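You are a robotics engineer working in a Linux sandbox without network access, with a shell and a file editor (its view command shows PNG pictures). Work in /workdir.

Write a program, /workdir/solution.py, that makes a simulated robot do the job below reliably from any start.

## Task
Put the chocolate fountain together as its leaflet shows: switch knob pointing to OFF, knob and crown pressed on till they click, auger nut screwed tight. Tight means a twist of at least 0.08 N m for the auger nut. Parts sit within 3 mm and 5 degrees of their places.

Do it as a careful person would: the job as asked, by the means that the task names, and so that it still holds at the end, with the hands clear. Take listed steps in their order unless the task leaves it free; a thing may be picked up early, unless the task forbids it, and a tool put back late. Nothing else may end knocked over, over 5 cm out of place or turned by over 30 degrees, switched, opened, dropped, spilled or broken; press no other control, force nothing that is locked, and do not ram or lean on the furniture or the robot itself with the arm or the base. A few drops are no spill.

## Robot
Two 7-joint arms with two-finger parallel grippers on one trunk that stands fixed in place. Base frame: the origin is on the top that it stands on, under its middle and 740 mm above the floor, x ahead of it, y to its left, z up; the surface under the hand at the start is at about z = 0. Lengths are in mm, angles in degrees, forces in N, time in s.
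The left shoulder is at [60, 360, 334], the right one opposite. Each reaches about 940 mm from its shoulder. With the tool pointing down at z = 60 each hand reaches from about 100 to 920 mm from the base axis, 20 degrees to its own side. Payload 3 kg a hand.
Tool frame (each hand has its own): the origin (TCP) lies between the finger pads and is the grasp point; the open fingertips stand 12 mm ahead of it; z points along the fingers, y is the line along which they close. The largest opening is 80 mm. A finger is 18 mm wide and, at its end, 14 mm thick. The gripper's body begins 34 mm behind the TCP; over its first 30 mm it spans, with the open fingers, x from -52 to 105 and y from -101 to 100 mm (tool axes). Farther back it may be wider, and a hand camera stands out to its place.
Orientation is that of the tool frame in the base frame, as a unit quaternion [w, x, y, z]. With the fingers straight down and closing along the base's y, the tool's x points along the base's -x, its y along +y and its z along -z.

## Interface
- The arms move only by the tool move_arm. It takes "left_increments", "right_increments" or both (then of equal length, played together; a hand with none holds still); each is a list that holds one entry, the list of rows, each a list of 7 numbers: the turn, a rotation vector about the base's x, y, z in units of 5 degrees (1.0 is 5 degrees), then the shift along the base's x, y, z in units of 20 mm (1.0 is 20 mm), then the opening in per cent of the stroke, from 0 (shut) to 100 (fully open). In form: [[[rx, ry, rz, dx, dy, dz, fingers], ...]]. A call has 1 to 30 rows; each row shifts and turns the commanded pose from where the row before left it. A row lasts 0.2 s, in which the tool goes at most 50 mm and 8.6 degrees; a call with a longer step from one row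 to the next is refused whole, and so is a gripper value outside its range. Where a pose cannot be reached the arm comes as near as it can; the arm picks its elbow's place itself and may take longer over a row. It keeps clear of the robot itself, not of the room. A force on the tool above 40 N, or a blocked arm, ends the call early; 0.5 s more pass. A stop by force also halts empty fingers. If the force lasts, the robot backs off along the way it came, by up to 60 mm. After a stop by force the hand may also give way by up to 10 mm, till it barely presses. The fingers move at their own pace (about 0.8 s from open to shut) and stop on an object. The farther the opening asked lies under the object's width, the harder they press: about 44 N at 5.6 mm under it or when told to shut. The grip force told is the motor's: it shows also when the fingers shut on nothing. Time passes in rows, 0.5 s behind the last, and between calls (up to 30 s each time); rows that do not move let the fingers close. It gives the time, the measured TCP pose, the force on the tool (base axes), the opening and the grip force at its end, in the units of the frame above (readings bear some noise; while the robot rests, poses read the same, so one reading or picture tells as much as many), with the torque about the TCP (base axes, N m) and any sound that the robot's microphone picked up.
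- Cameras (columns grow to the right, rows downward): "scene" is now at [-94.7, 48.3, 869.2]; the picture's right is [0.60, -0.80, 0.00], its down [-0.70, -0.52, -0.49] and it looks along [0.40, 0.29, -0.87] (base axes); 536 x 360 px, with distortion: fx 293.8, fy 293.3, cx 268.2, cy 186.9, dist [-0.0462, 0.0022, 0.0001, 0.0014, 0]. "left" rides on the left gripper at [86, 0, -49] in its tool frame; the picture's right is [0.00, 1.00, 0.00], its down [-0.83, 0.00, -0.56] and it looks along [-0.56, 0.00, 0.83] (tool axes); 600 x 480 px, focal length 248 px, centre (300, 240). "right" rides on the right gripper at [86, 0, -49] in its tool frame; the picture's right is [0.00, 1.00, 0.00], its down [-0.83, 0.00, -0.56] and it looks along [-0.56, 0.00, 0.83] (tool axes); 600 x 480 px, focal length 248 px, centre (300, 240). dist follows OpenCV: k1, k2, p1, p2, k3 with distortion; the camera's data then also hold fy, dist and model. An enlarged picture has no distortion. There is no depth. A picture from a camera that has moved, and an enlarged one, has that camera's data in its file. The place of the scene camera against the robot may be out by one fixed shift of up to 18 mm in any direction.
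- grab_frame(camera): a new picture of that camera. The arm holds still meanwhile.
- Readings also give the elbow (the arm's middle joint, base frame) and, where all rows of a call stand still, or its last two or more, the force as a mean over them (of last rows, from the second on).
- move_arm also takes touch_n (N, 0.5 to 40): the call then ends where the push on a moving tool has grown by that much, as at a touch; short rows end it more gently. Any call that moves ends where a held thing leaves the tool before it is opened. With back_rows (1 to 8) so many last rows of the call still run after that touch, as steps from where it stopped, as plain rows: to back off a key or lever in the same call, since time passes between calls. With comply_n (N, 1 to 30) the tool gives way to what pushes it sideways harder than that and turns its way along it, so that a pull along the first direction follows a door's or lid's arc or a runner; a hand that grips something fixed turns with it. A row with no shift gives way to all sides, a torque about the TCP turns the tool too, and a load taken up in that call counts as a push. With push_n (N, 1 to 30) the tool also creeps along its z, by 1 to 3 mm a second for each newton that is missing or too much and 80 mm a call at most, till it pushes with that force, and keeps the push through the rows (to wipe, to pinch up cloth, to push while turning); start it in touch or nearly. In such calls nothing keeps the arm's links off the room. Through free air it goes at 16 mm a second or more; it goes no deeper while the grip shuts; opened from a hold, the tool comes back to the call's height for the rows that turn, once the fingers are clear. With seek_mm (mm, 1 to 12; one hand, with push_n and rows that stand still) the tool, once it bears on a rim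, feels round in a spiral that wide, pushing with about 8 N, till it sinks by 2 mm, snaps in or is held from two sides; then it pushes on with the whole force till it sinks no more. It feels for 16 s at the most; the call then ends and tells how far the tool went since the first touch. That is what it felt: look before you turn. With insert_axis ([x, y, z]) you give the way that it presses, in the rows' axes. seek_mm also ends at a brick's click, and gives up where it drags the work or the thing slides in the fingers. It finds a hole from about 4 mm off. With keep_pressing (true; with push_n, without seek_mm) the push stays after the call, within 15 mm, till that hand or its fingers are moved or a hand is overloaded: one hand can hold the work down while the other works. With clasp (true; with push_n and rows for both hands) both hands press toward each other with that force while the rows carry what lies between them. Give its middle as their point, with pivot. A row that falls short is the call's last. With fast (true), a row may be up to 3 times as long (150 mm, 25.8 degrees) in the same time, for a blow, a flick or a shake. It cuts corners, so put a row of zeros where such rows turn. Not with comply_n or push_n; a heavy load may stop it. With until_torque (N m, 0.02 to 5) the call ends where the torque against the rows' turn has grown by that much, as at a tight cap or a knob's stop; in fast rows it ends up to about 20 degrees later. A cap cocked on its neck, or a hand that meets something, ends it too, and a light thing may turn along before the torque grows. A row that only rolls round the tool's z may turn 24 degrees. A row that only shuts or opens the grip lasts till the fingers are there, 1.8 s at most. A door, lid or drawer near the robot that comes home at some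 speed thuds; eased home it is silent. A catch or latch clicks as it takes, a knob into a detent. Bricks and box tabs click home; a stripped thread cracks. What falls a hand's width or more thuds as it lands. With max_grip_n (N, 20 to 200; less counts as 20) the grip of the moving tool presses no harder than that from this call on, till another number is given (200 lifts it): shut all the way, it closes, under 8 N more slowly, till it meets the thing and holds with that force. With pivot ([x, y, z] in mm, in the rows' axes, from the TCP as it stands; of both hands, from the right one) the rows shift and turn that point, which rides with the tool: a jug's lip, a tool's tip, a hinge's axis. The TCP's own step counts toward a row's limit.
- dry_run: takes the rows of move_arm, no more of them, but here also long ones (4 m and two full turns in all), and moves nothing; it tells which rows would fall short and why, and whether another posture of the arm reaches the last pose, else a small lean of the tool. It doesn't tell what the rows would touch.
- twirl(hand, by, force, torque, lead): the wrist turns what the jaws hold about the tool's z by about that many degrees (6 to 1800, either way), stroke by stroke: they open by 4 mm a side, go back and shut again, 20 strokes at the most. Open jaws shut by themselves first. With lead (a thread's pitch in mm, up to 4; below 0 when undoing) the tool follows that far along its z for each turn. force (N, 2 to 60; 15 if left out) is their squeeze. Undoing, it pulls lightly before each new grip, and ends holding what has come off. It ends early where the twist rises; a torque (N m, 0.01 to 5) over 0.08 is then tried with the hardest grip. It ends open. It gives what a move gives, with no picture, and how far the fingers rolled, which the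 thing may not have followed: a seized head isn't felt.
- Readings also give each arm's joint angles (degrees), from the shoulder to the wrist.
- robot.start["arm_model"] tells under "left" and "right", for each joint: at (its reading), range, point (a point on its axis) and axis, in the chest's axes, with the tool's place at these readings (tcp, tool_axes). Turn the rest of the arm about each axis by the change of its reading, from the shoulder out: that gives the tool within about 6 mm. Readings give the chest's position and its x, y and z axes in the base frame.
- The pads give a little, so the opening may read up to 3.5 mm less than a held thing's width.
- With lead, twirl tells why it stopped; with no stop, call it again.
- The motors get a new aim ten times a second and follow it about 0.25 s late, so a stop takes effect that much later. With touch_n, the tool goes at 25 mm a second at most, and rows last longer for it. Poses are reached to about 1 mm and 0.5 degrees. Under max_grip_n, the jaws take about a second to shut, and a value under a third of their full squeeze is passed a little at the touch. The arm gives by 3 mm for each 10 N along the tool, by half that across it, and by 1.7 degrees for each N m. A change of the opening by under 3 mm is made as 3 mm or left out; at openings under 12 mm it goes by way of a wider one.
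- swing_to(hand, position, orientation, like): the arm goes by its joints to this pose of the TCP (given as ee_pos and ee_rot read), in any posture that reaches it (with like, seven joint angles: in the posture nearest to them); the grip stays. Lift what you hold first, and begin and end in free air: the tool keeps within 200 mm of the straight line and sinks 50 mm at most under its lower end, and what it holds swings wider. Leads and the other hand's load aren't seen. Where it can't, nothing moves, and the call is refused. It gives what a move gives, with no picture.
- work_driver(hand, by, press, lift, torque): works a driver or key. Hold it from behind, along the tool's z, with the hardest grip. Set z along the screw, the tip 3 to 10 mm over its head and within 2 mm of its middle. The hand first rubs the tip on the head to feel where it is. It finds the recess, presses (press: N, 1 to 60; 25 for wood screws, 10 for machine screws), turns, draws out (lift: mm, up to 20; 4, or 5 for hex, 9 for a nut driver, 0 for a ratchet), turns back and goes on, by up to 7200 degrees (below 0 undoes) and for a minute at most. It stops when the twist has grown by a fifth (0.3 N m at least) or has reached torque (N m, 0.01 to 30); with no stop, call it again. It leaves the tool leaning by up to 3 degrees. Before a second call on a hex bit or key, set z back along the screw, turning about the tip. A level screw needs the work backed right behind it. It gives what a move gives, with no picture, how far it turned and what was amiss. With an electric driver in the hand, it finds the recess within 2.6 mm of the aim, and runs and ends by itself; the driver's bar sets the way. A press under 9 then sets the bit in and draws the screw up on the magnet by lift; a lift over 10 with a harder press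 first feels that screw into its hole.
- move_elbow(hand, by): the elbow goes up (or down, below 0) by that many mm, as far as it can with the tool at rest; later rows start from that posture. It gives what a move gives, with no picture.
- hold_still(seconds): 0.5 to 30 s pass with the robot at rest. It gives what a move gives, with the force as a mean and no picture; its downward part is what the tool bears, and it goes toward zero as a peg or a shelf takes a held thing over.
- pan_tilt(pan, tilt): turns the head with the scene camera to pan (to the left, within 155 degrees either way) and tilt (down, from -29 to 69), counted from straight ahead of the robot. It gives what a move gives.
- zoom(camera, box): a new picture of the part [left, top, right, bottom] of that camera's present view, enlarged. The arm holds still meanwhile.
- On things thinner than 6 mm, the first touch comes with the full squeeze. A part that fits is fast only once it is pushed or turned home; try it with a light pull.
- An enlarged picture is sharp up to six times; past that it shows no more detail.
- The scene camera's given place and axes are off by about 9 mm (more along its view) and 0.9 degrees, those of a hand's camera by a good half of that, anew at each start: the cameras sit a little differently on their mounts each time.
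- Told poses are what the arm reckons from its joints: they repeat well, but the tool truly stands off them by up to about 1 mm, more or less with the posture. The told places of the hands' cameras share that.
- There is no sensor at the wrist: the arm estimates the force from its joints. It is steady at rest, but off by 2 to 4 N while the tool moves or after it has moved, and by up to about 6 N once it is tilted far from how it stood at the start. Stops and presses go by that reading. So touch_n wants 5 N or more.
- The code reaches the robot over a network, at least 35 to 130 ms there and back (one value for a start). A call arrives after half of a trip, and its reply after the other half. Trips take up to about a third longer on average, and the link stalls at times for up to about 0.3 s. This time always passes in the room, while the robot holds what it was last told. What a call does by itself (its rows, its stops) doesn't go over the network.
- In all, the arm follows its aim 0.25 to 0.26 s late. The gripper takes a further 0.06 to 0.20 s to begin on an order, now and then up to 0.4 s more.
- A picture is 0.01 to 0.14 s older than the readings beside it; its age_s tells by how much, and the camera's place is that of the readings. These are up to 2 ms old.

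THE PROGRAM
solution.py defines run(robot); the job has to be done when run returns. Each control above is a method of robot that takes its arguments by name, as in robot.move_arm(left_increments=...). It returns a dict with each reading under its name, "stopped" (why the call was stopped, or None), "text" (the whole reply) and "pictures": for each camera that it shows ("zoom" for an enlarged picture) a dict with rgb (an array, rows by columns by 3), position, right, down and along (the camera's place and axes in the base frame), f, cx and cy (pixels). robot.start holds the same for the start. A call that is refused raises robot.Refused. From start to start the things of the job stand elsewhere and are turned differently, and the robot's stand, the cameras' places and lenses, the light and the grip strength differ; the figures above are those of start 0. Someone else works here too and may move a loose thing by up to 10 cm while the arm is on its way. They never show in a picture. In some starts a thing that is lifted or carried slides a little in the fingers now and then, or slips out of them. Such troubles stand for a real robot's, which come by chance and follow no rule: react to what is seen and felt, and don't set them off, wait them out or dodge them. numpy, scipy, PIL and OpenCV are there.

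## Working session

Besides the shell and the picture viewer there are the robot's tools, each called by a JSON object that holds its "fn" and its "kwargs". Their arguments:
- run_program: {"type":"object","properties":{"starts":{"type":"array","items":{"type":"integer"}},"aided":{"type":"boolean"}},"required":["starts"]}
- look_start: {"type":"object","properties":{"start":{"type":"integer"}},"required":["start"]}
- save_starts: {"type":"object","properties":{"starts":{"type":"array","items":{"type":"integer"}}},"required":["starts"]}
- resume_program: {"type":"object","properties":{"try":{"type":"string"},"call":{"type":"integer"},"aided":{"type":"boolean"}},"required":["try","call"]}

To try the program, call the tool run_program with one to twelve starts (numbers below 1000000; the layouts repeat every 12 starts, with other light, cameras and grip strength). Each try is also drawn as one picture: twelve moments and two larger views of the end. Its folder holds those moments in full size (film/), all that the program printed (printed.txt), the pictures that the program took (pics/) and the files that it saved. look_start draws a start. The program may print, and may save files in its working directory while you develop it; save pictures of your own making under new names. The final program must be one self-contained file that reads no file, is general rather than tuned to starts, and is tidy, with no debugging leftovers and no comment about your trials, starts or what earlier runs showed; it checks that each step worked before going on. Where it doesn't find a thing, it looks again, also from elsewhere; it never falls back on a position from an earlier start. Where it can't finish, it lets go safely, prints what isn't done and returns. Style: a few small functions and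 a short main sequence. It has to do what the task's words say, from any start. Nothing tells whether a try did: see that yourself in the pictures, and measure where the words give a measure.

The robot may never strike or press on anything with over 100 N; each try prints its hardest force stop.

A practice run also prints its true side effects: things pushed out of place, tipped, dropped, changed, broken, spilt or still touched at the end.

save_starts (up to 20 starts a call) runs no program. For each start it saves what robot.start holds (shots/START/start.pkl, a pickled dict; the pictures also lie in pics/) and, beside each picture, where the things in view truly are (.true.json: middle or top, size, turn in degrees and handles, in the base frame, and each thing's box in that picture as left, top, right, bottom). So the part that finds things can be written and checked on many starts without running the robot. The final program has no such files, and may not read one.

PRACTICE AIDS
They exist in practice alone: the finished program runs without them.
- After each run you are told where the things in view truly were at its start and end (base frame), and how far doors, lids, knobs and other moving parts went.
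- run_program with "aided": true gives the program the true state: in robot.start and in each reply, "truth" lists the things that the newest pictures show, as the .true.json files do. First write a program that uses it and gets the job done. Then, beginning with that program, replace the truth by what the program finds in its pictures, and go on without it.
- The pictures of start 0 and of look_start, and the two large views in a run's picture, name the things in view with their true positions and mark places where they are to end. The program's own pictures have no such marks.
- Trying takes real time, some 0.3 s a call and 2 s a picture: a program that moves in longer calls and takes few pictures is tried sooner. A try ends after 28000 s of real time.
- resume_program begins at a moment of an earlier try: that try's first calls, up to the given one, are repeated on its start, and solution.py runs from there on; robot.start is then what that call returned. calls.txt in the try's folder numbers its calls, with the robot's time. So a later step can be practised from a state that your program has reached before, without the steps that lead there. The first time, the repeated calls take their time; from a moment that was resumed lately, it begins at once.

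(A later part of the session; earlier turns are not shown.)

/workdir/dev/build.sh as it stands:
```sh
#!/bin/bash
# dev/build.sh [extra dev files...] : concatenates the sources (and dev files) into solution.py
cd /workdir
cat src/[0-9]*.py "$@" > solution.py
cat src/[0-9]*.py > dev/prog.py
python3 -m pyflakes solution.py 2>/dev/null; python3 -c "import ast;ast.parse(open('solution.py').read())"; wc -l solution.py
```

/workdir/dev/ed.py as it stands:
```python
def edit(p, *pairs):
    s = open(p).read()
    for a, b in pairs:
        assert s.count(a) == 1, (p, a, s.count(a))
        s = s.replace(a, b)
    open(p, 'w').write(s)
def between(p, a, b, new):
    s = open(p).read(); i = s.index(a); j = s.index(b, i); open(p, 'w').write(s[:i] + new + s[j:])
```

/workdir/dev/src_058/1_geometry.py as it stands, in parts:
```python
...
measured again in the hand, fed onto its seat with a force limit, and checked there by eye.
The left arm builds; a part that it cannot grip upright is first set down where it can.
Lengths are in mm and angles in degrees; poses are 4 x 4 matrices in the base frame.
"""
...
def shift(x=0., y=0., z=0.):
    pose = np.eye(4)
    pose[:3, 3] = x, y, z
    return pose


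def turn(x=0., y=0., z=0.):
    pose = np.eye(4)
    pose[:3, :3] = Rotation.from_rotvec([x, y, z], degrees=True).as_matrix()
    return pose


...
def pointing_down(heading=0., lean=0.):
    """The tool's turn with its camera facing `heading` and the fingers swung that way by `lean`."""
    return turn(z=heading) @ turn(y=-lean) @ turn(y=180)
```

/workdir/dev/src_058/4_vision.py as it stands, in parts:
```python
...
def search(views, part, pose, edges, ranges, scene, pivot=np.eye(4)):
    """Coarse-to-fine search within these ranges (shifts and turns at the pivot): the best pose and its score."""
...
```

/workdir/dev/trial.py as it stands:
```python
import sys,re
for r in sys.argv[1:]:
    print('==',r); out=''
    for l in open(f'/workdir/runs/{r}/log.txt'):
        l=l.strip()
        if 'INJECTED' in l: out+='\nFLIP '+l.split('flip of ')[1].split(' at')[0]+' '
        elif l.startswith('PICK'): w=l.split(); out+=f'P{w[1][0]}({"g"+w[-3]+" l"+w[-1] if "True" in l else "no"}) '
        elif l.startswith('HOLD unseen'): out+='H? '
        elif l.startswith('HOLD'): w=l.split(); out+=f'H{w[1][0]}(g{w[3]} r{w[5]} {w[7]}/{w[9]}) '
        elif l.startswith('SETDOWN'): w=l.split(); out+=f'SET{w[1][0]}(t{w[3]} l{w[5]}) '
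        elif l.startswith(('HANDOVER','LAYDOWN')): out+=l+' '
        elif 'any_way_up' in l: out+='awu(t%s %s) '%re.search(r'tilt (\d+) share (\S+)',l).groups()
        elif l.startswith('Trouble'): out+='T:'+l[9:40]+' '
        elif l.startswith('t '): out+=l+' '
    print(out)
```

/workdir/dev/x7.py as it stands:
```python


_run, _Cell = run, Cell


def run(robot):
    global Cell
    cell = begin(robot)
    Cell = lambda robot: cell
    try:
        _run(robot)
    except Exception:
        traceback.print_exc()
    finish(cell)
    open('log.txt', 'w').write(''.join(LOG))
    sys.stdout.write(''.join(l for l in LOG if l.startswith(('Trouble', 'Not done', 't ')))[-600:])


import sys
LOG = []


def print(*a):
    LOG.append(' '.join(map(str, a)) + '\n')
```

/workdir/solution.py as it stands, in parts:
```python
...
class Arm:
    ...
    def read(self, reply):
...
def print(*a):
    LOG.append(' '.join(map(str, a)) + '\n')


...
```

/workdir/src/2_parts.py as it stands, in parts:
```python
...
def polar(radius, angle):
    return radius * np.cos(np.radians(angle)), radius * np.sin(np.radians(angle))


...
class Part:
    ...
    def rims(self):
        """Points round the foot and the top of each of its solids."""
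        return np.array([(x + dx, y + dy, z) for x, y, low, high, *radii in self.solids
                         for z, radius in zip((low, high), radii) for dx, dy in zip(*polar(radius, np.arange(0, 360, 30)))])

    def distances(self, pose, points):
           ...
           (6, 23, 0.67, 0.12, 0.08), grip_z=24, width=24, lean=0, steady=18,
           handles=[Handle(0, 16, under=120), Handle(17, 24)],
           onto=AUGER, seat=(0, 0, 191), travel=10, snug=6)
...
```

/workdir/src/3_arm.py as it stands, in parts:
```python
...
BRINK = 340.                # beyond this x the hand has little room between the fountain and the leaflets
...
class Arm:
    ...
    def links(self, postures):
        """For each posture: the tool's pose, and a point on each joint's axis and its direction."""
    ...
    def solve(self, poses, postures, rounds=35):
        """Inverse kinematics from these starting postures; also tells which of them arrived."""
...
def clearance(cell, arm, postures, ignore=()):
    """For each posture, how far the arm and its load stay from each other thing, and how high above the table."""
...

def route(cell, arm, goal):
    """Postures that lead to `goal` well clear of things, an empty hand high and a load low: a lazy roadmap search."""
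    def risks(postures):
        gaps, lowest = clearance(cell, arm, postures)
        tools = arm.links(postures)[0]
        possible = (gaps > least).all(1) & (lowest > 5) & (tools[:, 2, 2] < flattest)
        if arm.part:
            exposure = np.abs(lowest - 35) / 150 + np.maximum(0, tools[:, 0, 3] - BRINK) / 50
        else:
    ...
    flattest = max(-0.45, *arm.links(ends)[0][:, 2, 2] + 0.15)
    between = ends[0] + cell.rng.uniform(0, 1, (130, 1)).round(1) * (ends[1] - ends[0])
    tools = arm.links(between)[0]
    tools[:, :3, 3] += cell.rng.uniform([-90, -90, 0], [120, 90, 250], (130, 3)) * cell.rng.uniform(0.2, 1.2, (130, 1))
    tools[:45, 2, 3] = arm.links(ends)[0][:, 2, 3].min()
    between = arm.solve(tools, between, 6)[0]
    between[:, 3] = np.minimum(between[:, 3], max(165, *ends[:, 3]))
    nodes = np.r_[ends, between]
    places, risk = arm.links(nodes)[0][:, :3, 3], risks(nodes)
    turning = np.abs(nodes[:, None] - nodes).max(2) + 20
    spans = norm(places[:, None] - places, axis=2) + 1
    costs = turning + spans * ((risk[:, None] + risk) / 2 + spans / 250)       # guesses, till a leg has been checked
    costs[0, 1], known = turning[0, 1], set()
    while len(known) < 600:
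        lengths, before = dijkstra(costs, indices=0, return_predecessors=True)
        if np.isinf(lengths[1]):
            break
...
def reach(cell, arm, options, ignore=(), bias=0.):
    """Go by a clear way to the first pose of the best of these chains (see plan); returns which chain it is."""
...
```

{"fn": "run_program", "kwargs": {"starts": [134,135,136,137,138], "aided": true}}

```text
start 134: the program ran to its end; ended at 464 s after 224 calls; force stops 0; side effects: none; picture: runs/059_start134/film.png
truly, at the start (base frame, mm): fountain base middle [357.0, 466.0, 40.0], turned -89.0 degrees; steel basin middle [385.0, 690.0, 22.0], turned -65.0 degrees; auger middle [219.0, 636.0, 79.0], turned -93.0 degrees; tower middle [367.0, 831.0, 65.0], turned -39.0 degrees; large tier middle [400.0, 310.0, 13.0], turned -90.0 degrees; medium tier middle [208.0, 315.0, 13.0], turned -103.0 degrees; small tier middle [310.0, 195.0, 12.0], turned -90.0 degrees; switch knob middle [208.0, 216.0, 9.0], turned -46.0 degrees; crown middle [449.0, 161.0, 9.0], turned -75.0 degrees; auger nut middle [172.0, 499.0, 12.0], turned -71.0 degrees; pump leaflet middle [589.0, 140.0, 133.0], turned -90.0 degrees; thumb nut middle [309.0, -76.0, 123.0], turned -90.0 degrees; thumb nut middle [265.0, 1.0, 123.0], turned -90.0 degrees; clamp ring middle [265.0, -39.0, 116.0], turned -90.0 degrees; pump housing middle [265.0, -67.0, 97.0], turned -90.0 degrees; thumb nut middle [221.0, -76.0, 123.0], turned -90.0 degrees
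truly, at the end (base frame, mm): fountain base middle [357.0, 466.0, 40.0], turned -89.0 degrees; steel basin middle [385.0, 690.0, 22.0], turned -65.0 degrees; auger middle [219.0, 636.0, 79.0], turned -93.0 degrees; tower middle [367.0, 831.0, 65.0], turned -39.0 degrees; large tier middle [400.0, 310.0, 13.0], turned -90.0 degrees; medium tier middle [208.0, 315.0, 13.0], turned -103.0 degrees; small tier middle [310.0, 195.0, 12.0], turned -90.0 degrees; switch knob middle [208.0, 216.0, 9.0], turned -46.0 degrees; crown middle [449.0, 161.0, 9.0], turned -75.0 degrees; auger nut middle [169.0, 767.0, 12.0], turned 1.0 degrees; thumb nut middle [309.0, -76.0, 123.0], turned -90.0 degrees; drying stand middle [219.0, 636.0, 12.0], turned -113.0 degrees; thumb nut middle [221.0, -76.0, 123.0], turned -90.0 degrees; clamp ring middle [265.0, -39.0, 116.0], turned -90.0 degrees; pump housing middle [265.0, -67.0, 97.0], turned -90.0 degrees; lock cap middle [265.0, -50.0, 94.0], turned -90.0 degrees
t RECOVERED auger nut 0 0
Trouble: the left arm cannot reach the place.
Trouble: the left arm cannot reach the place.
Trouble: the left arm cannot reach the place.
Trouble: the left arm cannot reach the place.
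Trouble: the left arm cannot reach the place.
Trouble: the left arm cannot reach the place.
t FAILED crown
t 463.8 calls 224

start 135: the program ran to its end; ended at 821 s after 415 calls; force stops 0; side effects: none; picture: runs/059_start135/film.png
truly, at the start (base frame, mm): fountain base middle [357.0, 477.0, 40.0], turned -96.0 degrees; steel basin middle [385.0, 690.0, 22.0], turned -65.0 degrees; auger middle [174.0, 642.0, 79.0], turned -59.0 degrees; tower middle [133.0, 739.0, 65.0], turned -3.0 degrees; large tier middle [400.0, 310.0, 13.0], turned -90.0 degrees; medium tier middle [215.0, 317.0, 13.0], turned -82.0 degrees; small tier middle [310.0, 195.0, 12.0], turned -90.0 degrees; switch knob middle [100.0, 240.0, 9.0], turned 0.0 degrees; crown middle [439.0, 185.0, 9.0], turned -76.0 degrees; auger nut middle [189.0, 508.0, 12.0], turned -119.0 degrees; pump leaflet middle [589.0, 140.0, 133.0], turned -90.0 degrees; thumb nut middle [309.0, -76.0, 123.0], turned -90.0 degrees; thumb nut middle [265.0, 1.0, 123.0], turned -90.0 degrees; drying stand middle [174.0, 642.0, 12.0], turned -79.0 degrees; clamp ring middle [265.0, -39.0, 116.0], turned -90.0 degrees; pump housing middle [265.0, -67.0, 97.0], turned -90.0 degrees
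truly, at the end (base frame, mm): fountain base middle [357.0, 477.0, 40.0], turned -96.0 degrees; steel basin middle [385.0, 690.0, 22.0], turned -65.0 degrees; auger middle [174.0, 642.0, 79.0], turned -59.0 degrees; tower middle [133.0, 739.0, 65.0], turned -3.0 degrees; large tier middle [400.0, 310.0, 13.0], turned -90.0 degrees; medium tier middle [215.0, 317.0, 13.0], turned -82.0 degrees; small tier middle [310.0, 195.0, 12.0], turned -90.0 degrees; switch knob middle [40.0, 774.0, 9.0], turned 0.0 degrees; crown middle [100.0, 837.0, 9.0], turned 104.0 degrees; thumb nut middle [309.0, -76.0, 123.0], turned -90.0 degrees; drying stand middle [174.0, 642.0, 12.0], turned -79.0 degrees; thumb nut middle [221.0, -76.0, 123.0], turned -90.0 degrees; clamp ring middle [265.0, -39.0, 116.0], turned -90.0 degrees; pump housing middle [265.0, -67.0, 97.0], turned -90.0 degrees; lock cap middle [265.0, -50.0, 94.0], turned -90.0 degrees; coin trap middle [265.0, -50.0, 86.0], turned -90.0 degrees
Trouble: the auger nut is not where it was expected.
t RECOVERED auger nut 0 0
t RECOVERED crown 0 0
t RECOVERED switch knob 0 0
t 820.9 calls 415

start 136: the program ran to its end; ended at 834 s after 394 calls; force stops 0; side effects: none; picture: runs/059_start136/film.png
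truly, at the start (base frame, mm): fountain base middle [351.0, 479.0, 40.0], turned -96.0 degrees; steel basin middle [385.0, 690.0, 22.0], turned -65.0 degrees; auger middle [233.0, 641.0, 79.0], turned -64.0 degrees; tower middle [140.0, 680.0, 65.0], turned -16.0 degrees; large tier middle [400.0, 310.0, 13.0], turned -90.0 degrees; medium tier middle [263.0, 315.0, 13.0], turned -80.0 degrees; small tier middle [310.0, 195.0, 12.0], turned -90.0 degrees; switch knob middle [168.0, 284.0, 9.0], turned -39.0 degrees; crown middle [446.0, 157.0, 9.0], turned -67.0 degrees; auger nut middle [194.0, 560.0, 12.0], turned -106.0 degrees; pump leaflet middle [589.0, 140.0, 133.0], turned -90.0 degrees; prize wheel leaflet middle [675.0, -187.0, 133.0], turned 0.0 degrees; thumb nut middle [309.0, -76.0, 123.0], turned -90.0 degrees; thumb nut middle [265.0, 1.0, 123.0], turned -90.0 degrees; drying stand middle [233.0, 641.0, 12.0], turned -84.0 degrees; clamp ring middle [265.0, -39.0, 116.0], turned -90.0 degrees
truly, at the end (base frame, mm): fountain base middle [351.0, 479.0, 40.0], turned -96.0 degrees; steel basin middle [385.0, 690.0, 22.0], turned -65.0 degrees; auger middle [232.0, 641.0, 79.0], turned -65.0 degrees; tower middle [140.0, 680.0, 65.0], turned -16.0 degrees; large tier middle [400.0, 310.0, 13.0], turned -90.0 degrees; medium tier middle [263.0, 315.0, 13.0], turned -80.0 degrees; small tier middle [310.0, 195.0, 12.0], turned -90.0 degrees; switch knob middle [168.0, 284.0, 9.0], turned -39.0 degrees; crown middle [446.0, 157.0, 9.0], turned -67.0 degrees; thumb nut middle [309.0, -76.0, 123.0], turned -90.0 degrees; drying stand middle [233.0, 641.0, 12.0], turned -84.0 degrees; thumb nut middle [221.0, -76.0, 123.0], turned -90.0 degrees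; clamp ring middle [265.0, -39.0, 116.0], turned -90.0 degrees; pump housing middle [265.0, -67.0, 97.0], turned -90.0 degrees; lock cap middle [265.0, -50.0, 94.0], turned -90.0 degrees; coin trap middle [265.0, -50.0, 86.0], turned -90.0 degrees
Trouble: the hand cannot get a good grip on the auger nut.
Trouble: the hand cannot get a good grip on the auger nut.
Trouble: the hand cannot get a good grip on the auger nut.
Trouble: the hand cannot get a good grip on the auger nut.
Trouble: the hand cannot get a good grip on the auger nut.
t FAILED auger nut
Trouble: the left arm cannot reach the place.
Trouble: the left arm cannot reach the place.
Trouble: the left arm cannot reach the place.
Trouble: the left arm cannot reach the place.
Trouble: the left arm cannot reach the place.
Trouble: the left arm cannot reach the place.
t FAILED crown
t 834.2 calls 394

start 137: the program ran to its end; ended at 735 s after 367 calls; force stops 0; side effects: none; picture: runs/059_start137/film.png
truly, at the start (base frame, mm): fountain base middle [355.0, 470.0, 40.0], turned -87.0 degrees; steel basin middle [385.0, 690.0, 22.0], turned -65.0 degrees; auger middle [192.0, 628.0, 79.0], turned -78.0 degrees; tower middle [314.0, 837.0, 65.0], turned -58.0 degrees; large tier middle [400.0, 310.0, 13.0], turned -90.0 degrees; medium tier middle [258.0, 304.0, 13.0], turned -85.0 degrees; small tier middle [310.0, 195.0, 12.0], turned -90.0 degrees; switch knob middle [133.0, 256.0, 9.0], turned -13.0 degrees; crown middle [391.0, 209.0, 9.0], turned -82.0 degrees; auger nut middle [190.0, 501.0, 12.0], turned -107.0 degrees; pump leaflet middle [589.0, 140.0, 133.0], turned -90.0 degrees; prize wheel leaflet middle [675.0, -187.0, 133.0], turned 0.0 degrees; drying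 stand middle [192.0, 628.0, 12.0], turned -98.0 degrees; thumb nut middle [309.0, -76.0, 123.0], turned -90.0 degrees; thumb nut middle [265.0, 1.0, 123.0], turned -90.0 degrees; feeder leaflet middle [791.0, 320.0, 133.0], turned 90.0 degrees
truly, at the end (base frame, mm): fountain base middle [355.0, 470.0, 40.0], turned -87.0 degrees; steel basin middle [385.0, 690.0, 22.0], turned -65.0 degrees; auger middle [192.0, 628.0, 79.0], turned -78.0 degrees; large tier middle [400.0, 310.0, 13.0], turned -90.0 degrees; medium tier middle [258.0, 304.0, 13.0], turned -85.0 degrees; small tier middle [310.0, 195.0, 12.0], turned -90.0 degrees; switch knob middle [72.0, 850.0, 9.0], turned 0.0 degrees; thumb nut middle [309.0, -76.0, 123.0], turned -90.0 degrees; thumb nut middle [221.0, -76.0, 123.0], turned -90.0 degrees; drying stand middle [192.0, 628.0, 12.0], turned -98.0 degrees; clamp ring middle [265.0, -39.0, 116.0], turned -90.0 degrees; pump housing middle [265.0, -67.0, 97.0], turned -90.0 degrees; lock cap middle [265.0, -50.0, 94.0], turned -90.0 degrees; coin trap middle [265.0, -50.0, 86.0], turned -90.0 degrees; thumb nut middle [265.0, 1.0, 123.0], turned -90.0 degrees; prize wheel leaflet middle [675.0, -187.0, 133.0], turned 0.0 degrees
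t RECOVERED auger nut 0 0
t RECOVERED crown 0 0
t RECOVERED switch knob 0 0
t 735.4 calls 367

start 138: the program ran to its end; ended at 362 s after 197 calls; force stops 0; side effects: none; picture: runs/059_start138/film.png
truly, at the start (base frame, mm): fountain base middle [354.0, 481.0, 40.0], turned -94.0 degrees; steel basin middle [385.0, 690.0, 22.0], turned -65.0 degrees; auger middle [217.0, 645.0, 79.0], turned -66.0 degrees; tower middle [156.0, 745.0, 65.0], turned -5.0 degrees; large tier middle [400.0, 310.0, 13.0], turned -90.0 degrees; medium tier middle [261.0, 298.0, 13.0], turned -89.0 degrees; small tier middle [310.0, 195.0, 12.0], turned -90.0 degrees; switch knob middle [140.0, 257.0, 9.0], turned -24.0 degrees; crown middle [408.0, 202.0, 9.0], turned -92.0 degrees; auger nut middle [171.0, 430.0, 12.0], turned -95.0 degrees; pump leaflet middle [589.0, 140.0, 133.0], turned -90.0 degrees; thumb nut middle [309.0, -76.0, 123.0], turned -90.0 degrees; thumb nut middle [265.0, 1.0, 123.0], turned -90.0 degrees; prize wheel leaflet middle [675.0, -187.0, 133.0], turned 0.0 degrees; clamp ring middle [265.0, -39.0, 116.0], turned -90.0 degrees; pump housing middle [265.0, -67.0, 97.0], turned -90.0 degrees
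truly, at the end (base frame, mm): fountain base middle [354.0, 481.0, 40.0], turned -94.0 degrees; steel basin middle [385.0, 690.0, 22.0], turned -65.0 degrees; auger middle [217.0, 645.0, 79.0], turned -66.0 degrees; tower middle [156.0, 745.0, 65.0], turned -5.0 degrees; large tier middle [400.0, 310.0, 13.0], turned -90.0 degrees; medium tier middle [261.0, 298.0, 13.0], turned -89.0 degrees; small tier middle [310.0, 195.0, 12.0], turned -90.0 degrees; switch knob middle [233.0, 790.0, 9.0], turned 0.0 degrees; crown middle [408.0, 202.0, 9.0], turned -92.0 degrees; auger nut middle [52.0, 818.0, 12.0], turned 19.0 degrees; thumb nut middle [309.0, -76.0, 123.0], turned -90.0 degrees; drying stand middle [217.0, 645.0, 12.0], turned -86.0 degrees; thumb nut middle [221.0, -76.0, 123.0], turned -90.0 degrees; clamp ring middle [265.0, -39.0, 116.0], turned -90.0 degrees; pump housing middle [265.0, -67.0, 97.0], turned -90.0 degrees; lock cap middle [265.0, -50.0, 94.0], turned -90.0 degrees
t RECOVERED auger nut 0 0
t RECOVERED switch knob 1 1
t 361.9 calls 197
```

```bash
cd /workdir; python3 dev/trial.py 059_start13{4,5,6,7,8} | fold -w 220; grep -A25 "INJECTED" runs/059_start136/log.txt | cut -c1-200 | head -50
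```

```text
== 059_start134

FLIP auger nut awu(t32 0.18) awu(t71 0.86) Hl(g22.1 r29 70/70) Pl(g22.1 l41) SETl(t0 l29) Hl(g22.1 r1 0/0) t RECOVERED auger nut 0 0 SETl(t0 l1) T:the left arm cannot reach the p awu(t1 0.95) T:the left arm cannot reach 
the p awu(t0 0.73) T:the left arm cannot reach the p awu(t1 0.96) T:the left arm cannot reach the p awu(t1 0.97) T:the left arm cannot reach the p awu(t0 0.73) T:the left arm cannot reach the p t FAILED crown t 463.8 cal
ls 224 
== 059_start135
T:the auger nut is not where it w awu(t38 0.04) awu(t0 0.92) 
FLIP auger nut awu(t95 0.80) Hl(g22.3 r56 98/97) Pl(g22.3 l42) SETl(t90 l34) awu(t96 0.79) Hl(g14.3 r116 92/92) Pl(g14.3 l24) HANDOVER Hl(g14.3 r116 60/61) Hr(g22.3 r8 60/61) SETr(t0 l7) Hl(g22.3 r0 0/0) t RECOVERED auge
r nut 0 0 SETl(t0 l1) 
FLIP crown awu(t86 0.95) Hl(g39.8 r36 84/86) Pl(g39.8 l48) SETl(t11 l25) awu(t0 0.99) Hl(g39.8 r0 0/0) t RECOVERED crown 0 0 SETl(t0 l0) 
FLIP switch knob awu(t17 0.51) awu(t179 0.89) Hl(g26.9 r134 177/180) Pl(g26.9 l44) HANDOVER Hl(g26.9 r132 58/62) Hr(g26.5 r103 98/62) LAYDOWN awu(t0 0.95) Pl(g26.9 l0) SETl(t0 l0) Hl(g26.5 r32 0/0) t RECOVERED switch kno
b 0 0 SETl(t0 l32) t 820.9 calls 415 
== 059_start136

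FLIP auger nut awu(t100 0.02) awu(t180 0.91) Hl(g21.8 r126 177/178) Pl(g21.8 l53) HANDOVER awu(t30 0.48) awu(t111 0.25) awu(t38 0.59) awu(t149 0.25) awu(t22 0.46) Pl(no) Pr(no) T:the hand cannot get a good grip awu(t37 0
.46) awu(t19 0.43) awu(t154 0.82) Pl(no) Pr(no) T:the hand cannot get a good grip awu(t154 0.82) Pl(no) Pr(no) T:the hand cannot get a good grip awu(t153 0.81) Pl(no) Pr(no) T:the hand cannot get a good grip awu(t154 0.8
0) Pl(no) Pr(no) T:the hand cannot get a good grip t FAILED auger nut T:the left arm cannot reach the p awu(t0 0.94) T:the left arm cannot reach the p awu(t1 0.97) T:the left arm cannot reach the p awu(t0 0.98) T:the lef
t arm cannot reach the p awu(t2 0.96) T:the left arm cannot reach the p awu(t1 0.96) T:the left arm cannot reach the p t FAILED crown t 834.2 calls 394 
== 059_start137

FLIP auger nut awu(t138 0.05) awu(t85 0.26) awu(t180 0.91) Hl(g14.8 r130 177/179) Pl(g14.8 l53) HANDOVER Hl(g14.0 r128 58/58) Hr(g21.8 r1 58/58) SETr(t0 l1) Hl(g21.8 r0 0/0) t RECOVERED auger nut 0 0 SETl(t0 l0) 
FLIP crown awu(t86 0.77) Hl(g39.4 r67 85/85) Pl(g39.4 l18) SETl(t13 l54) awu(t1 0.97) Hl(g39.4 r0 0/0) t RECOVERED crown 0 0 SETl(t0 l0) 
FLIP switch knob awu(t88 0.83) Hl(g26.5 r103 89/90) Pl(g26.5 l13) HANDOVER Hl(g26.5 r102 59/119) LAYDOWN awu(t89 0.89) Hl(g26.9 r53 90/90) Pl(g26.9 l36) SETl(t28 l25) awu(t1 0.96) Hl(g26.9 r31 0/0) t RECOVERED switch kno
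b 0 0 SETl(t0 l31) t 735.4 calls 367 
== 059_start138

FLIP auger nut awu(t69 0.90) Hl(g22.3 r22 69/71) Pl(g22.3 l47) SETl(t0 l22) Hl(g22.3 r0 0/0) t RECOVERED auger nut 0 0 SETl(t0 l0) 
FLIP switch knob awu(t90 0.83) Hl(g27.0 r53 90/90) Pl(g27.0 l37) SETl(t28 l25) awu(t0 0.96) Hl(g27.0 r31 1/1) t RECOVERED switch knob 1 1 SETl(t0 l32) t 361.9 calls 197 
Trouble: INJECTED flip of auger nut at row 0: part near [ 84. 778.  53.].
TRUE auger nut [80.0, 816.0, 12.0] [0.0, 24.0] yaw 178.0 tilt 180
[69] t=109.4 any_way_up auger nut from [ 82.62 789.75  53.17] middle [ 88.07 808.06  33.91] axis [-0.98  0.09 -0.17] tilt 100 share 0.02 (17s)
TRUE auger nut [80.0, 816.0, 12.0] [0.0, 24.0] yaw 178.0 tilt 180
[77] t=138.1 any_way_up auger nut from [ 80.04 814.25  11.5 ] middle [ 79.48 816.15  11.78] axis [ 0. -0. -1.] tilt 180 share 0.91 (7s)
TRUE auger nut [80.0, 816.0, 12.0] [0.0, 24.0] yaw 178.0 tilt 180
TRUE auger nut [80.0, 816.0, 12.0] [0.0, 24.0] yaw 178.0 tilt 180
   survey: {'base': [378, 475], 'auger nut': [79, 816]} missing []
[81] t=152.2 reach [ 78. 854.  53.] lean 53 q [-61.  55. -34.  90.  23.  98. -15.] plan-q [-27.  -7.  34.   1. -21.  -4.  16.] err 0.7/0.2 (3.5s)
[86] t=158.5 fit#35 auger nut at [ 78.97 814.73  76.06] yaw 2.5 tilt 177.5 moved [ 0.4  -0.86 -0.69] [1.44 1.97 2.22] share 0.82 (0.1s)
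[86] t=158.5 fit#36 auger nut at [ 79.03 814.72  76.15] yaw -2.8 tilt 177.2 moved [ 0.47 -0.87 -0.6 ] [ 1.36  2.29 -3.06] share 0.87 (0.0s)
   HOLD left gap 21.8 rel 126 tilt 177 true 178
   PICK left auger nut True gap 21.8 lean 53
   HANDOVER
[88] t=163.5 move_arm stopped=stopped in row 13 (left hand): the held thing left the tool z=[397.3, 633.2, 175.1] F=[0.4, -0.7, 0.6] gap=0.0 {'heard': 'thud'}
TRUE auger nut [465.0, 669.0, 15.0] [-3.0, 33.0] yaw -36.0 tilt 153
[104] t=185.8 any_way_up auger nut from [300.  62.  12.] middle [287.97  67.75  19.48] axis [-0.25  0.44  0.87] tilt 30 share 0.48 (8s)
TRUE auger nut [465.0, 669.0, 15.0] [-3.0, 33.0] yaw -36.0 tilt 153
[111] t=206.5 any_way_up auger nut from [300.  98.  36.] middle [293.42  88.83  45.84] axis [-0.93 -0.   -0.36] tilt 111 share 0.25 (8s)
TRUE auger nut [465.0, 669.0, 15.0] [-3.0, 33.0] yaw -36.0 tilt 153
[118] t=228.6 any_way_up auger nut from [260. 338.  28.] middle [267.27 324.56  26.92] axis [0.04 0.62 0.79] tilt 38 share 0.59 (7s)
TRUE auger nut [465.0, 669.0, 15.0] [-3.0, 33.0] yaw -36.0 tilt 153
[126] t=254.2 any_way_up auger nut from [296. 130.  68.] middle [290.48 156.67  65.03] axis [ 0.08  0.5  -0.86] tilt 149 share 0.25 (7s)
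TRUE auger nut [465.0, 669.0, 15.0] [-3.0, 33.0] yaw -36.0 tilt 153
[134] t=279.1 any_way_up auger nut from [208.  78.  12.] middle [218.21  67.39  15.56] axis [0.31 0.21 0.93] tilt 22 share 0.46 (13s)
TRUE auger nut [465.0, 669.0, 15.0] [-3.0, 33.0] yaw -36.0 tilt 153
```

```bash
cd /workdir; sed -i 's/Handle(0, 16, under=120)/Handle(-2, 16, under=120)/' src/2_parts.py; dev/build.sh; awk 'length>120 {print FILENAME": "FNR": "length": "$0}' src/*.py; python3 -m pyflakes --version; python3 - <<'E'
import ast,re
s=open('/workdir/solution.py').read(); t=ast.parse(s)
names=[]
for n in ast.walk(t):
    if isinstance(n,(ast.FunctionDef,ast.ClassDef)): names.append(n.name)
for n in t.body:
    if isinstance(n,ast.Assign):
        for x in n.targets:
            if isinstance(x,ast.Name): names.append(x.id)
print([n for n in names if len(re.findall(r'\b'+n+r'\b',s))<2])
print(sorted([(n.end_lineno-n.lineno+1,n.name) for n in ast.walk(t) if isinstance(n,ast.FunctionDef)])[-12:])
print([n.name for n in ast.walk(t) if isinstance(n,ast.FunctionDef) and not ast.get_docstring(n)])
E
```

```text
1449 solution.py
src/2_parts.py: 112: 124:                          for z, radius in zip((low, high), radii) for dx, dy in zip(*polar(radius, np.arange(0, 360, 30)))])
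src/3_arm.py: 160: 121:             np.where(np.arange(z.shape[1]) < len(HAND) + 6, z - 4, np.inf)]        # fingers and load may touch the table
src/4_vision.py: 27: 123:         thin = cv2.Canny(np.int16(28 * dx), np.int16(28 * dy), 13 + 32 * self.noise, 16 + 48 * self.noise, L2gradient=True)
src/5_job.py: 60: 121:     reach(cell, arm, [[outward @ shift(z=z) @ turn(y=lean) @ pointing_down(heading + angle)] for z, lean, angle in ways],
src/5_job.py: 399: 121:     index = reach(cell, arm, chains, bias=np.add.outer(20 * np.array(tilts), costs + np.arange(len(places)) / 2).ravel())
src/5_job.py: 413: 124:     reach(cell, giver, [[tool, tool @ shift(z=-60)] for tool in tools], bias=np.repeat(2 * costs, 18) + 80 * tools[:, 2, 2])
src/5_job.py: 437: 122:     index = reach(cell, arm, [[shift(z=2 * arm.part.size + 20) @ tool] for tool in tools], bias=np.arange(len(tools)) / 2)
['run']
[(18, 'calibrate'), (18, 'rummage'), (19, 'adjust'), (19, 'hand_over'), (19, 'install'), (19, 'set_down'), (20, 'empty_hands'), (21, 'survey'), (22, 'plan'), (23, 'balls'), (29, 'search'), (46, 'route')]
['shift', 'turn', 'apply', 'yaw_of', 'tilt_of', 'polar', 'line', 'circle', 'square', 'tier', 'finger_balls', 'camera_pose', 'sample', 'park', 'beneath', 'prepare', 'run', 'edge', 'edge', 'size', '__init__', 'read', 'can_move', 'fingers', 'risks', '__init__', 'project', 'normals', 'inside', 'behind_hand', 'moved', 'slopes_in', 'moved', 'misfits', 'refine', '__init__', 'place_base', 'others', 'scatter', 'measured', 'stack']
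python3.13: No module named pyflakes
```

```bash
cd /workdir; cat > /tmp/e.py <<'E'
from ed import *
edit('src/1_geometry.py',
("""The left arm builds; a part that it cannot grip upright is first set down where it can.
""", """The left arm builds. A part that it cannot grip fit for mounting, as after a fall, is first stood on a free spot,
if need be by way of the right hand.
"""))
edit('src/2_parts.py',
("""        return np.array([(x + dx, y + dy, z) for x, y, low, high, *radii in self.solids
                         for z, radius in zip((low, high), radii) for dx, dy in zip(*polar(radius, np.arange(0, 360, 30)))])""",
"""        return np.array([(x + dx, y + dy, z) for x, y, low, high, *radii in self.solids
                         for z, radius in zip((low, high), radii)
                         for dx, dy in zip(*polar(radius, np.arange(0, 360, 30)))])"""))
edit('src/3_arm.py',
("z - 4, np.inf)]        # fingers and load may touch the table", "z - 4, np.inf)]      # fingers and load may touch the table"))
between('src/3_arm.py', 'def route(cell, arm, goal):', '    places, risk = arm.links(nodes)', '''def risk_meter(cell, arm, ends):
    """A function that rates postures on a way between these ends: best clear of things, and with a load low."""
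    def risks(postures):
        gaps, lowest = clearance(cell, arm, postures)
        tools = arm.links(postures)[0]
        possible = (gaps > least).all(1) & (lowest > 5) & (tools[:, 2, 2] < flattest)
        closeness = np.maximum(0, 1 - gaps.min(1, keepdims=True) / [45, 30]) ** 2 @ [3, 15]
        if arm.part:
            exposure = np.abs(lowest - 35) / 150 + np.maximum(0, tools[:, 0, 3] - BRINK) / 50
        else:
            exposure = 0.4 * np.maximum(0, 1 - lowest / 150)
        return np.where(possible, 0.1 + closeness + exposure, np.inf)

    least = np.minimum(8, clearance(cell, arm, ends)[0].min(0) - 1.5)
    flattest = max(-0.45, *arm.links(ends)[0][:, 2, 2] + 0.15)
    return risks


def stations(cell, arm, ends):
    """Random postures about the straight way between these ends."""
    postures = ends[0] + cell.rng.uniform(0, 1, (130, 1)).round(1) * (ends[1] - ends[0])
    tools = arm.links(postures)[0]
    tools[:, :3, 3] += cell.rng.uniform([-90, -90, 0], [120, 90, 250], (130, 3)) * cell.rng.uniform(0.2, 1.2, (130, 1))
    tools[:45, 2, 3] = arm.links(ends)[0][:, 2, 3].min()
    postures = arm.solve(tools, postures, 6)[0]
    postures[:, 3] = np.minimum(postures[:, 3], max(165, *ends[:, 3]))
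    return postures


def route(cell, arm, goal):
    """Postures that lead to `goal` at the least risk, or None: a lazy roadmap search."""
    ends = np.array([arm.joints, goal])
    risks, nodes = risk_meter(cell, arm, ends), np.r_[ends, stations(cell, arm, ends)]
''')
edit('src/4_vision.py',
("""        thin = cv2.Canny(np.int16(28 * dx), np.int16(28 * dy), 13 + 32 * self.noise, 16 + 48 * self.noise, L2gradient=True)""",
"""        weak, strong = 13 + 32 * self.noise, 16 + 48 * self.noise
        thin = cv2.Canny(np.int16(28 * dx), np.int16(28 * dy), weak, strong, L2gradient=True)"""))
edit('src/5_job.py',
("""    reach(cell, arm, [[outward @ shift(z=z) @ turn(y=lean) @ pointing_down(heading + angle)] for z, lean, angle in ways],
          bias=np.abs(ways) @ [2, 3, 2])""",
"""    chains = [[outward @ shift(z=z) @ turn(y=lean) @ pointing_down(heading + angle)] for z, lean, angle in ways]
    reach(cell, arm, chains, bias=np.abs(ways) @ [2, 3, 2])"""),
("""    index = reach(cell, arm, chains, bias=np.add.outer(20 * np.array(tilts), costs + np.arange(len(places)) / 2).ravel())""",
"""    costs = np.add.outer(20 * np.array(tilts), costs + np.arange(len(places)) / 2)
    index = reach(cell, arm, chains, bias=costs.ravel())"""),
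("""    reach(cell, giver, [[tool, tool @ shift(z=-60)] for tool in tools], bias=np.repeat(2 * costs, 18) + 80 * tools[:, 2, 2])""",
"""    chains = [[tool, tool @ shift(z=-60)] for tool in tools]
    reach(cell, giver, chains, bias=np.repeat(2 * costs, 18) + 80 * tools[:, 2, 2])"""),
("""    index = reach(cell, arm, [[shift(z=2 * arm.part.size + 20) @ tool] for tool in tools], bias=np.arange(len(tools)) / 2)""",
"""    chains = [[shift(z=2 * arm.part.size + 20) @ tool] for tool in tools]
    index = reach(cell, arm, chains, bias=np.arange(len(tools)) / 2)"""))
E
cat dev/ed.py; PYTHONPATH=dev python3 /tmp/e.py; dev/build.sh; awk 'length>120 {print FILENAME": "FNR": "length": "$0}' src/*.py; sed -n '/^def route/,/^def reach/p' src/3_arm.py
```

```text
def edit(p, *pairs):
    s = open(p).read()
    for a, b in pairs:
        assert s.count(a) == 1, (p, a, s.count(a))
        s = s.replace(a, b)
    open(p, 'w').write(s)
def between(p, a, b, new):
    s = open(p).read(); i = s.index(a); j = s.index(b, i); open(p, 'w').write(s[:i] + new + s[j:])
1465 solution.py
def route(cell, arm, goal):
    """Postures that lead to `goal` at the least risk, or None: a lazy roadmap search."""
    ends = np.array([arm.joints, goal])
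    risks, nodes = risk_meter(cell, arm, ends), np.r_[ends, stations(cell, arm, ends)]
    places, risk = arm.links(nodes)[0][:, :3, 3], risks(nodes)
    turning = np.abs(nodes[:, None] - nodes).max(2) + 20
    spans = norm(places[:, None] - places, axis=2) + 1
    costs = turning + spans * ((risk[:, None] + risk) / 2 + spans / 250)       # guesses, till a leg has been checked
    costs[0, 1], known = turning[0, 1], set()
    while len(known) < 600:
        lengths, before = dijkstra(costs, indices=0, return_predecessors=True)
        if np.isinf(lengths[1]):
            break
        path = [1]
        while path[0]:
            path.insert(0, before[path[0]])
        legs = list(zip(path, path[1:]))
        if known.issuperset(legs):
            step = max(6.5, sum(turning[leg] for leg in legs) / 22)
            return np.concatenate([np.linspace(nodes[a], nodes[b], int((turning[a, b] - 20) / step) + 2)[1:]
                                   for a, b in legs])
        for a, b in set(legs) - known:
            postures = np.linspace(nodes[a], nodes[b], 12 + int(turning[a, b] / 5 + spans[a, b] / 25))
            length = norm(np.diff(arm.links(postures)[0][:, :3, 3], axis=0), axis=1).sum() + 1
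            costs[a, b] = turning[a, b] + length * risks(postures).mean()
        known.update(legs)
    return None


def reach(cell, arm, options, ignore=(), bias=0.):
```

```bash
cd /workdir; dev/build.sh dev/dbg.py dev/x7.py
```

```text
1705 solution.py
```

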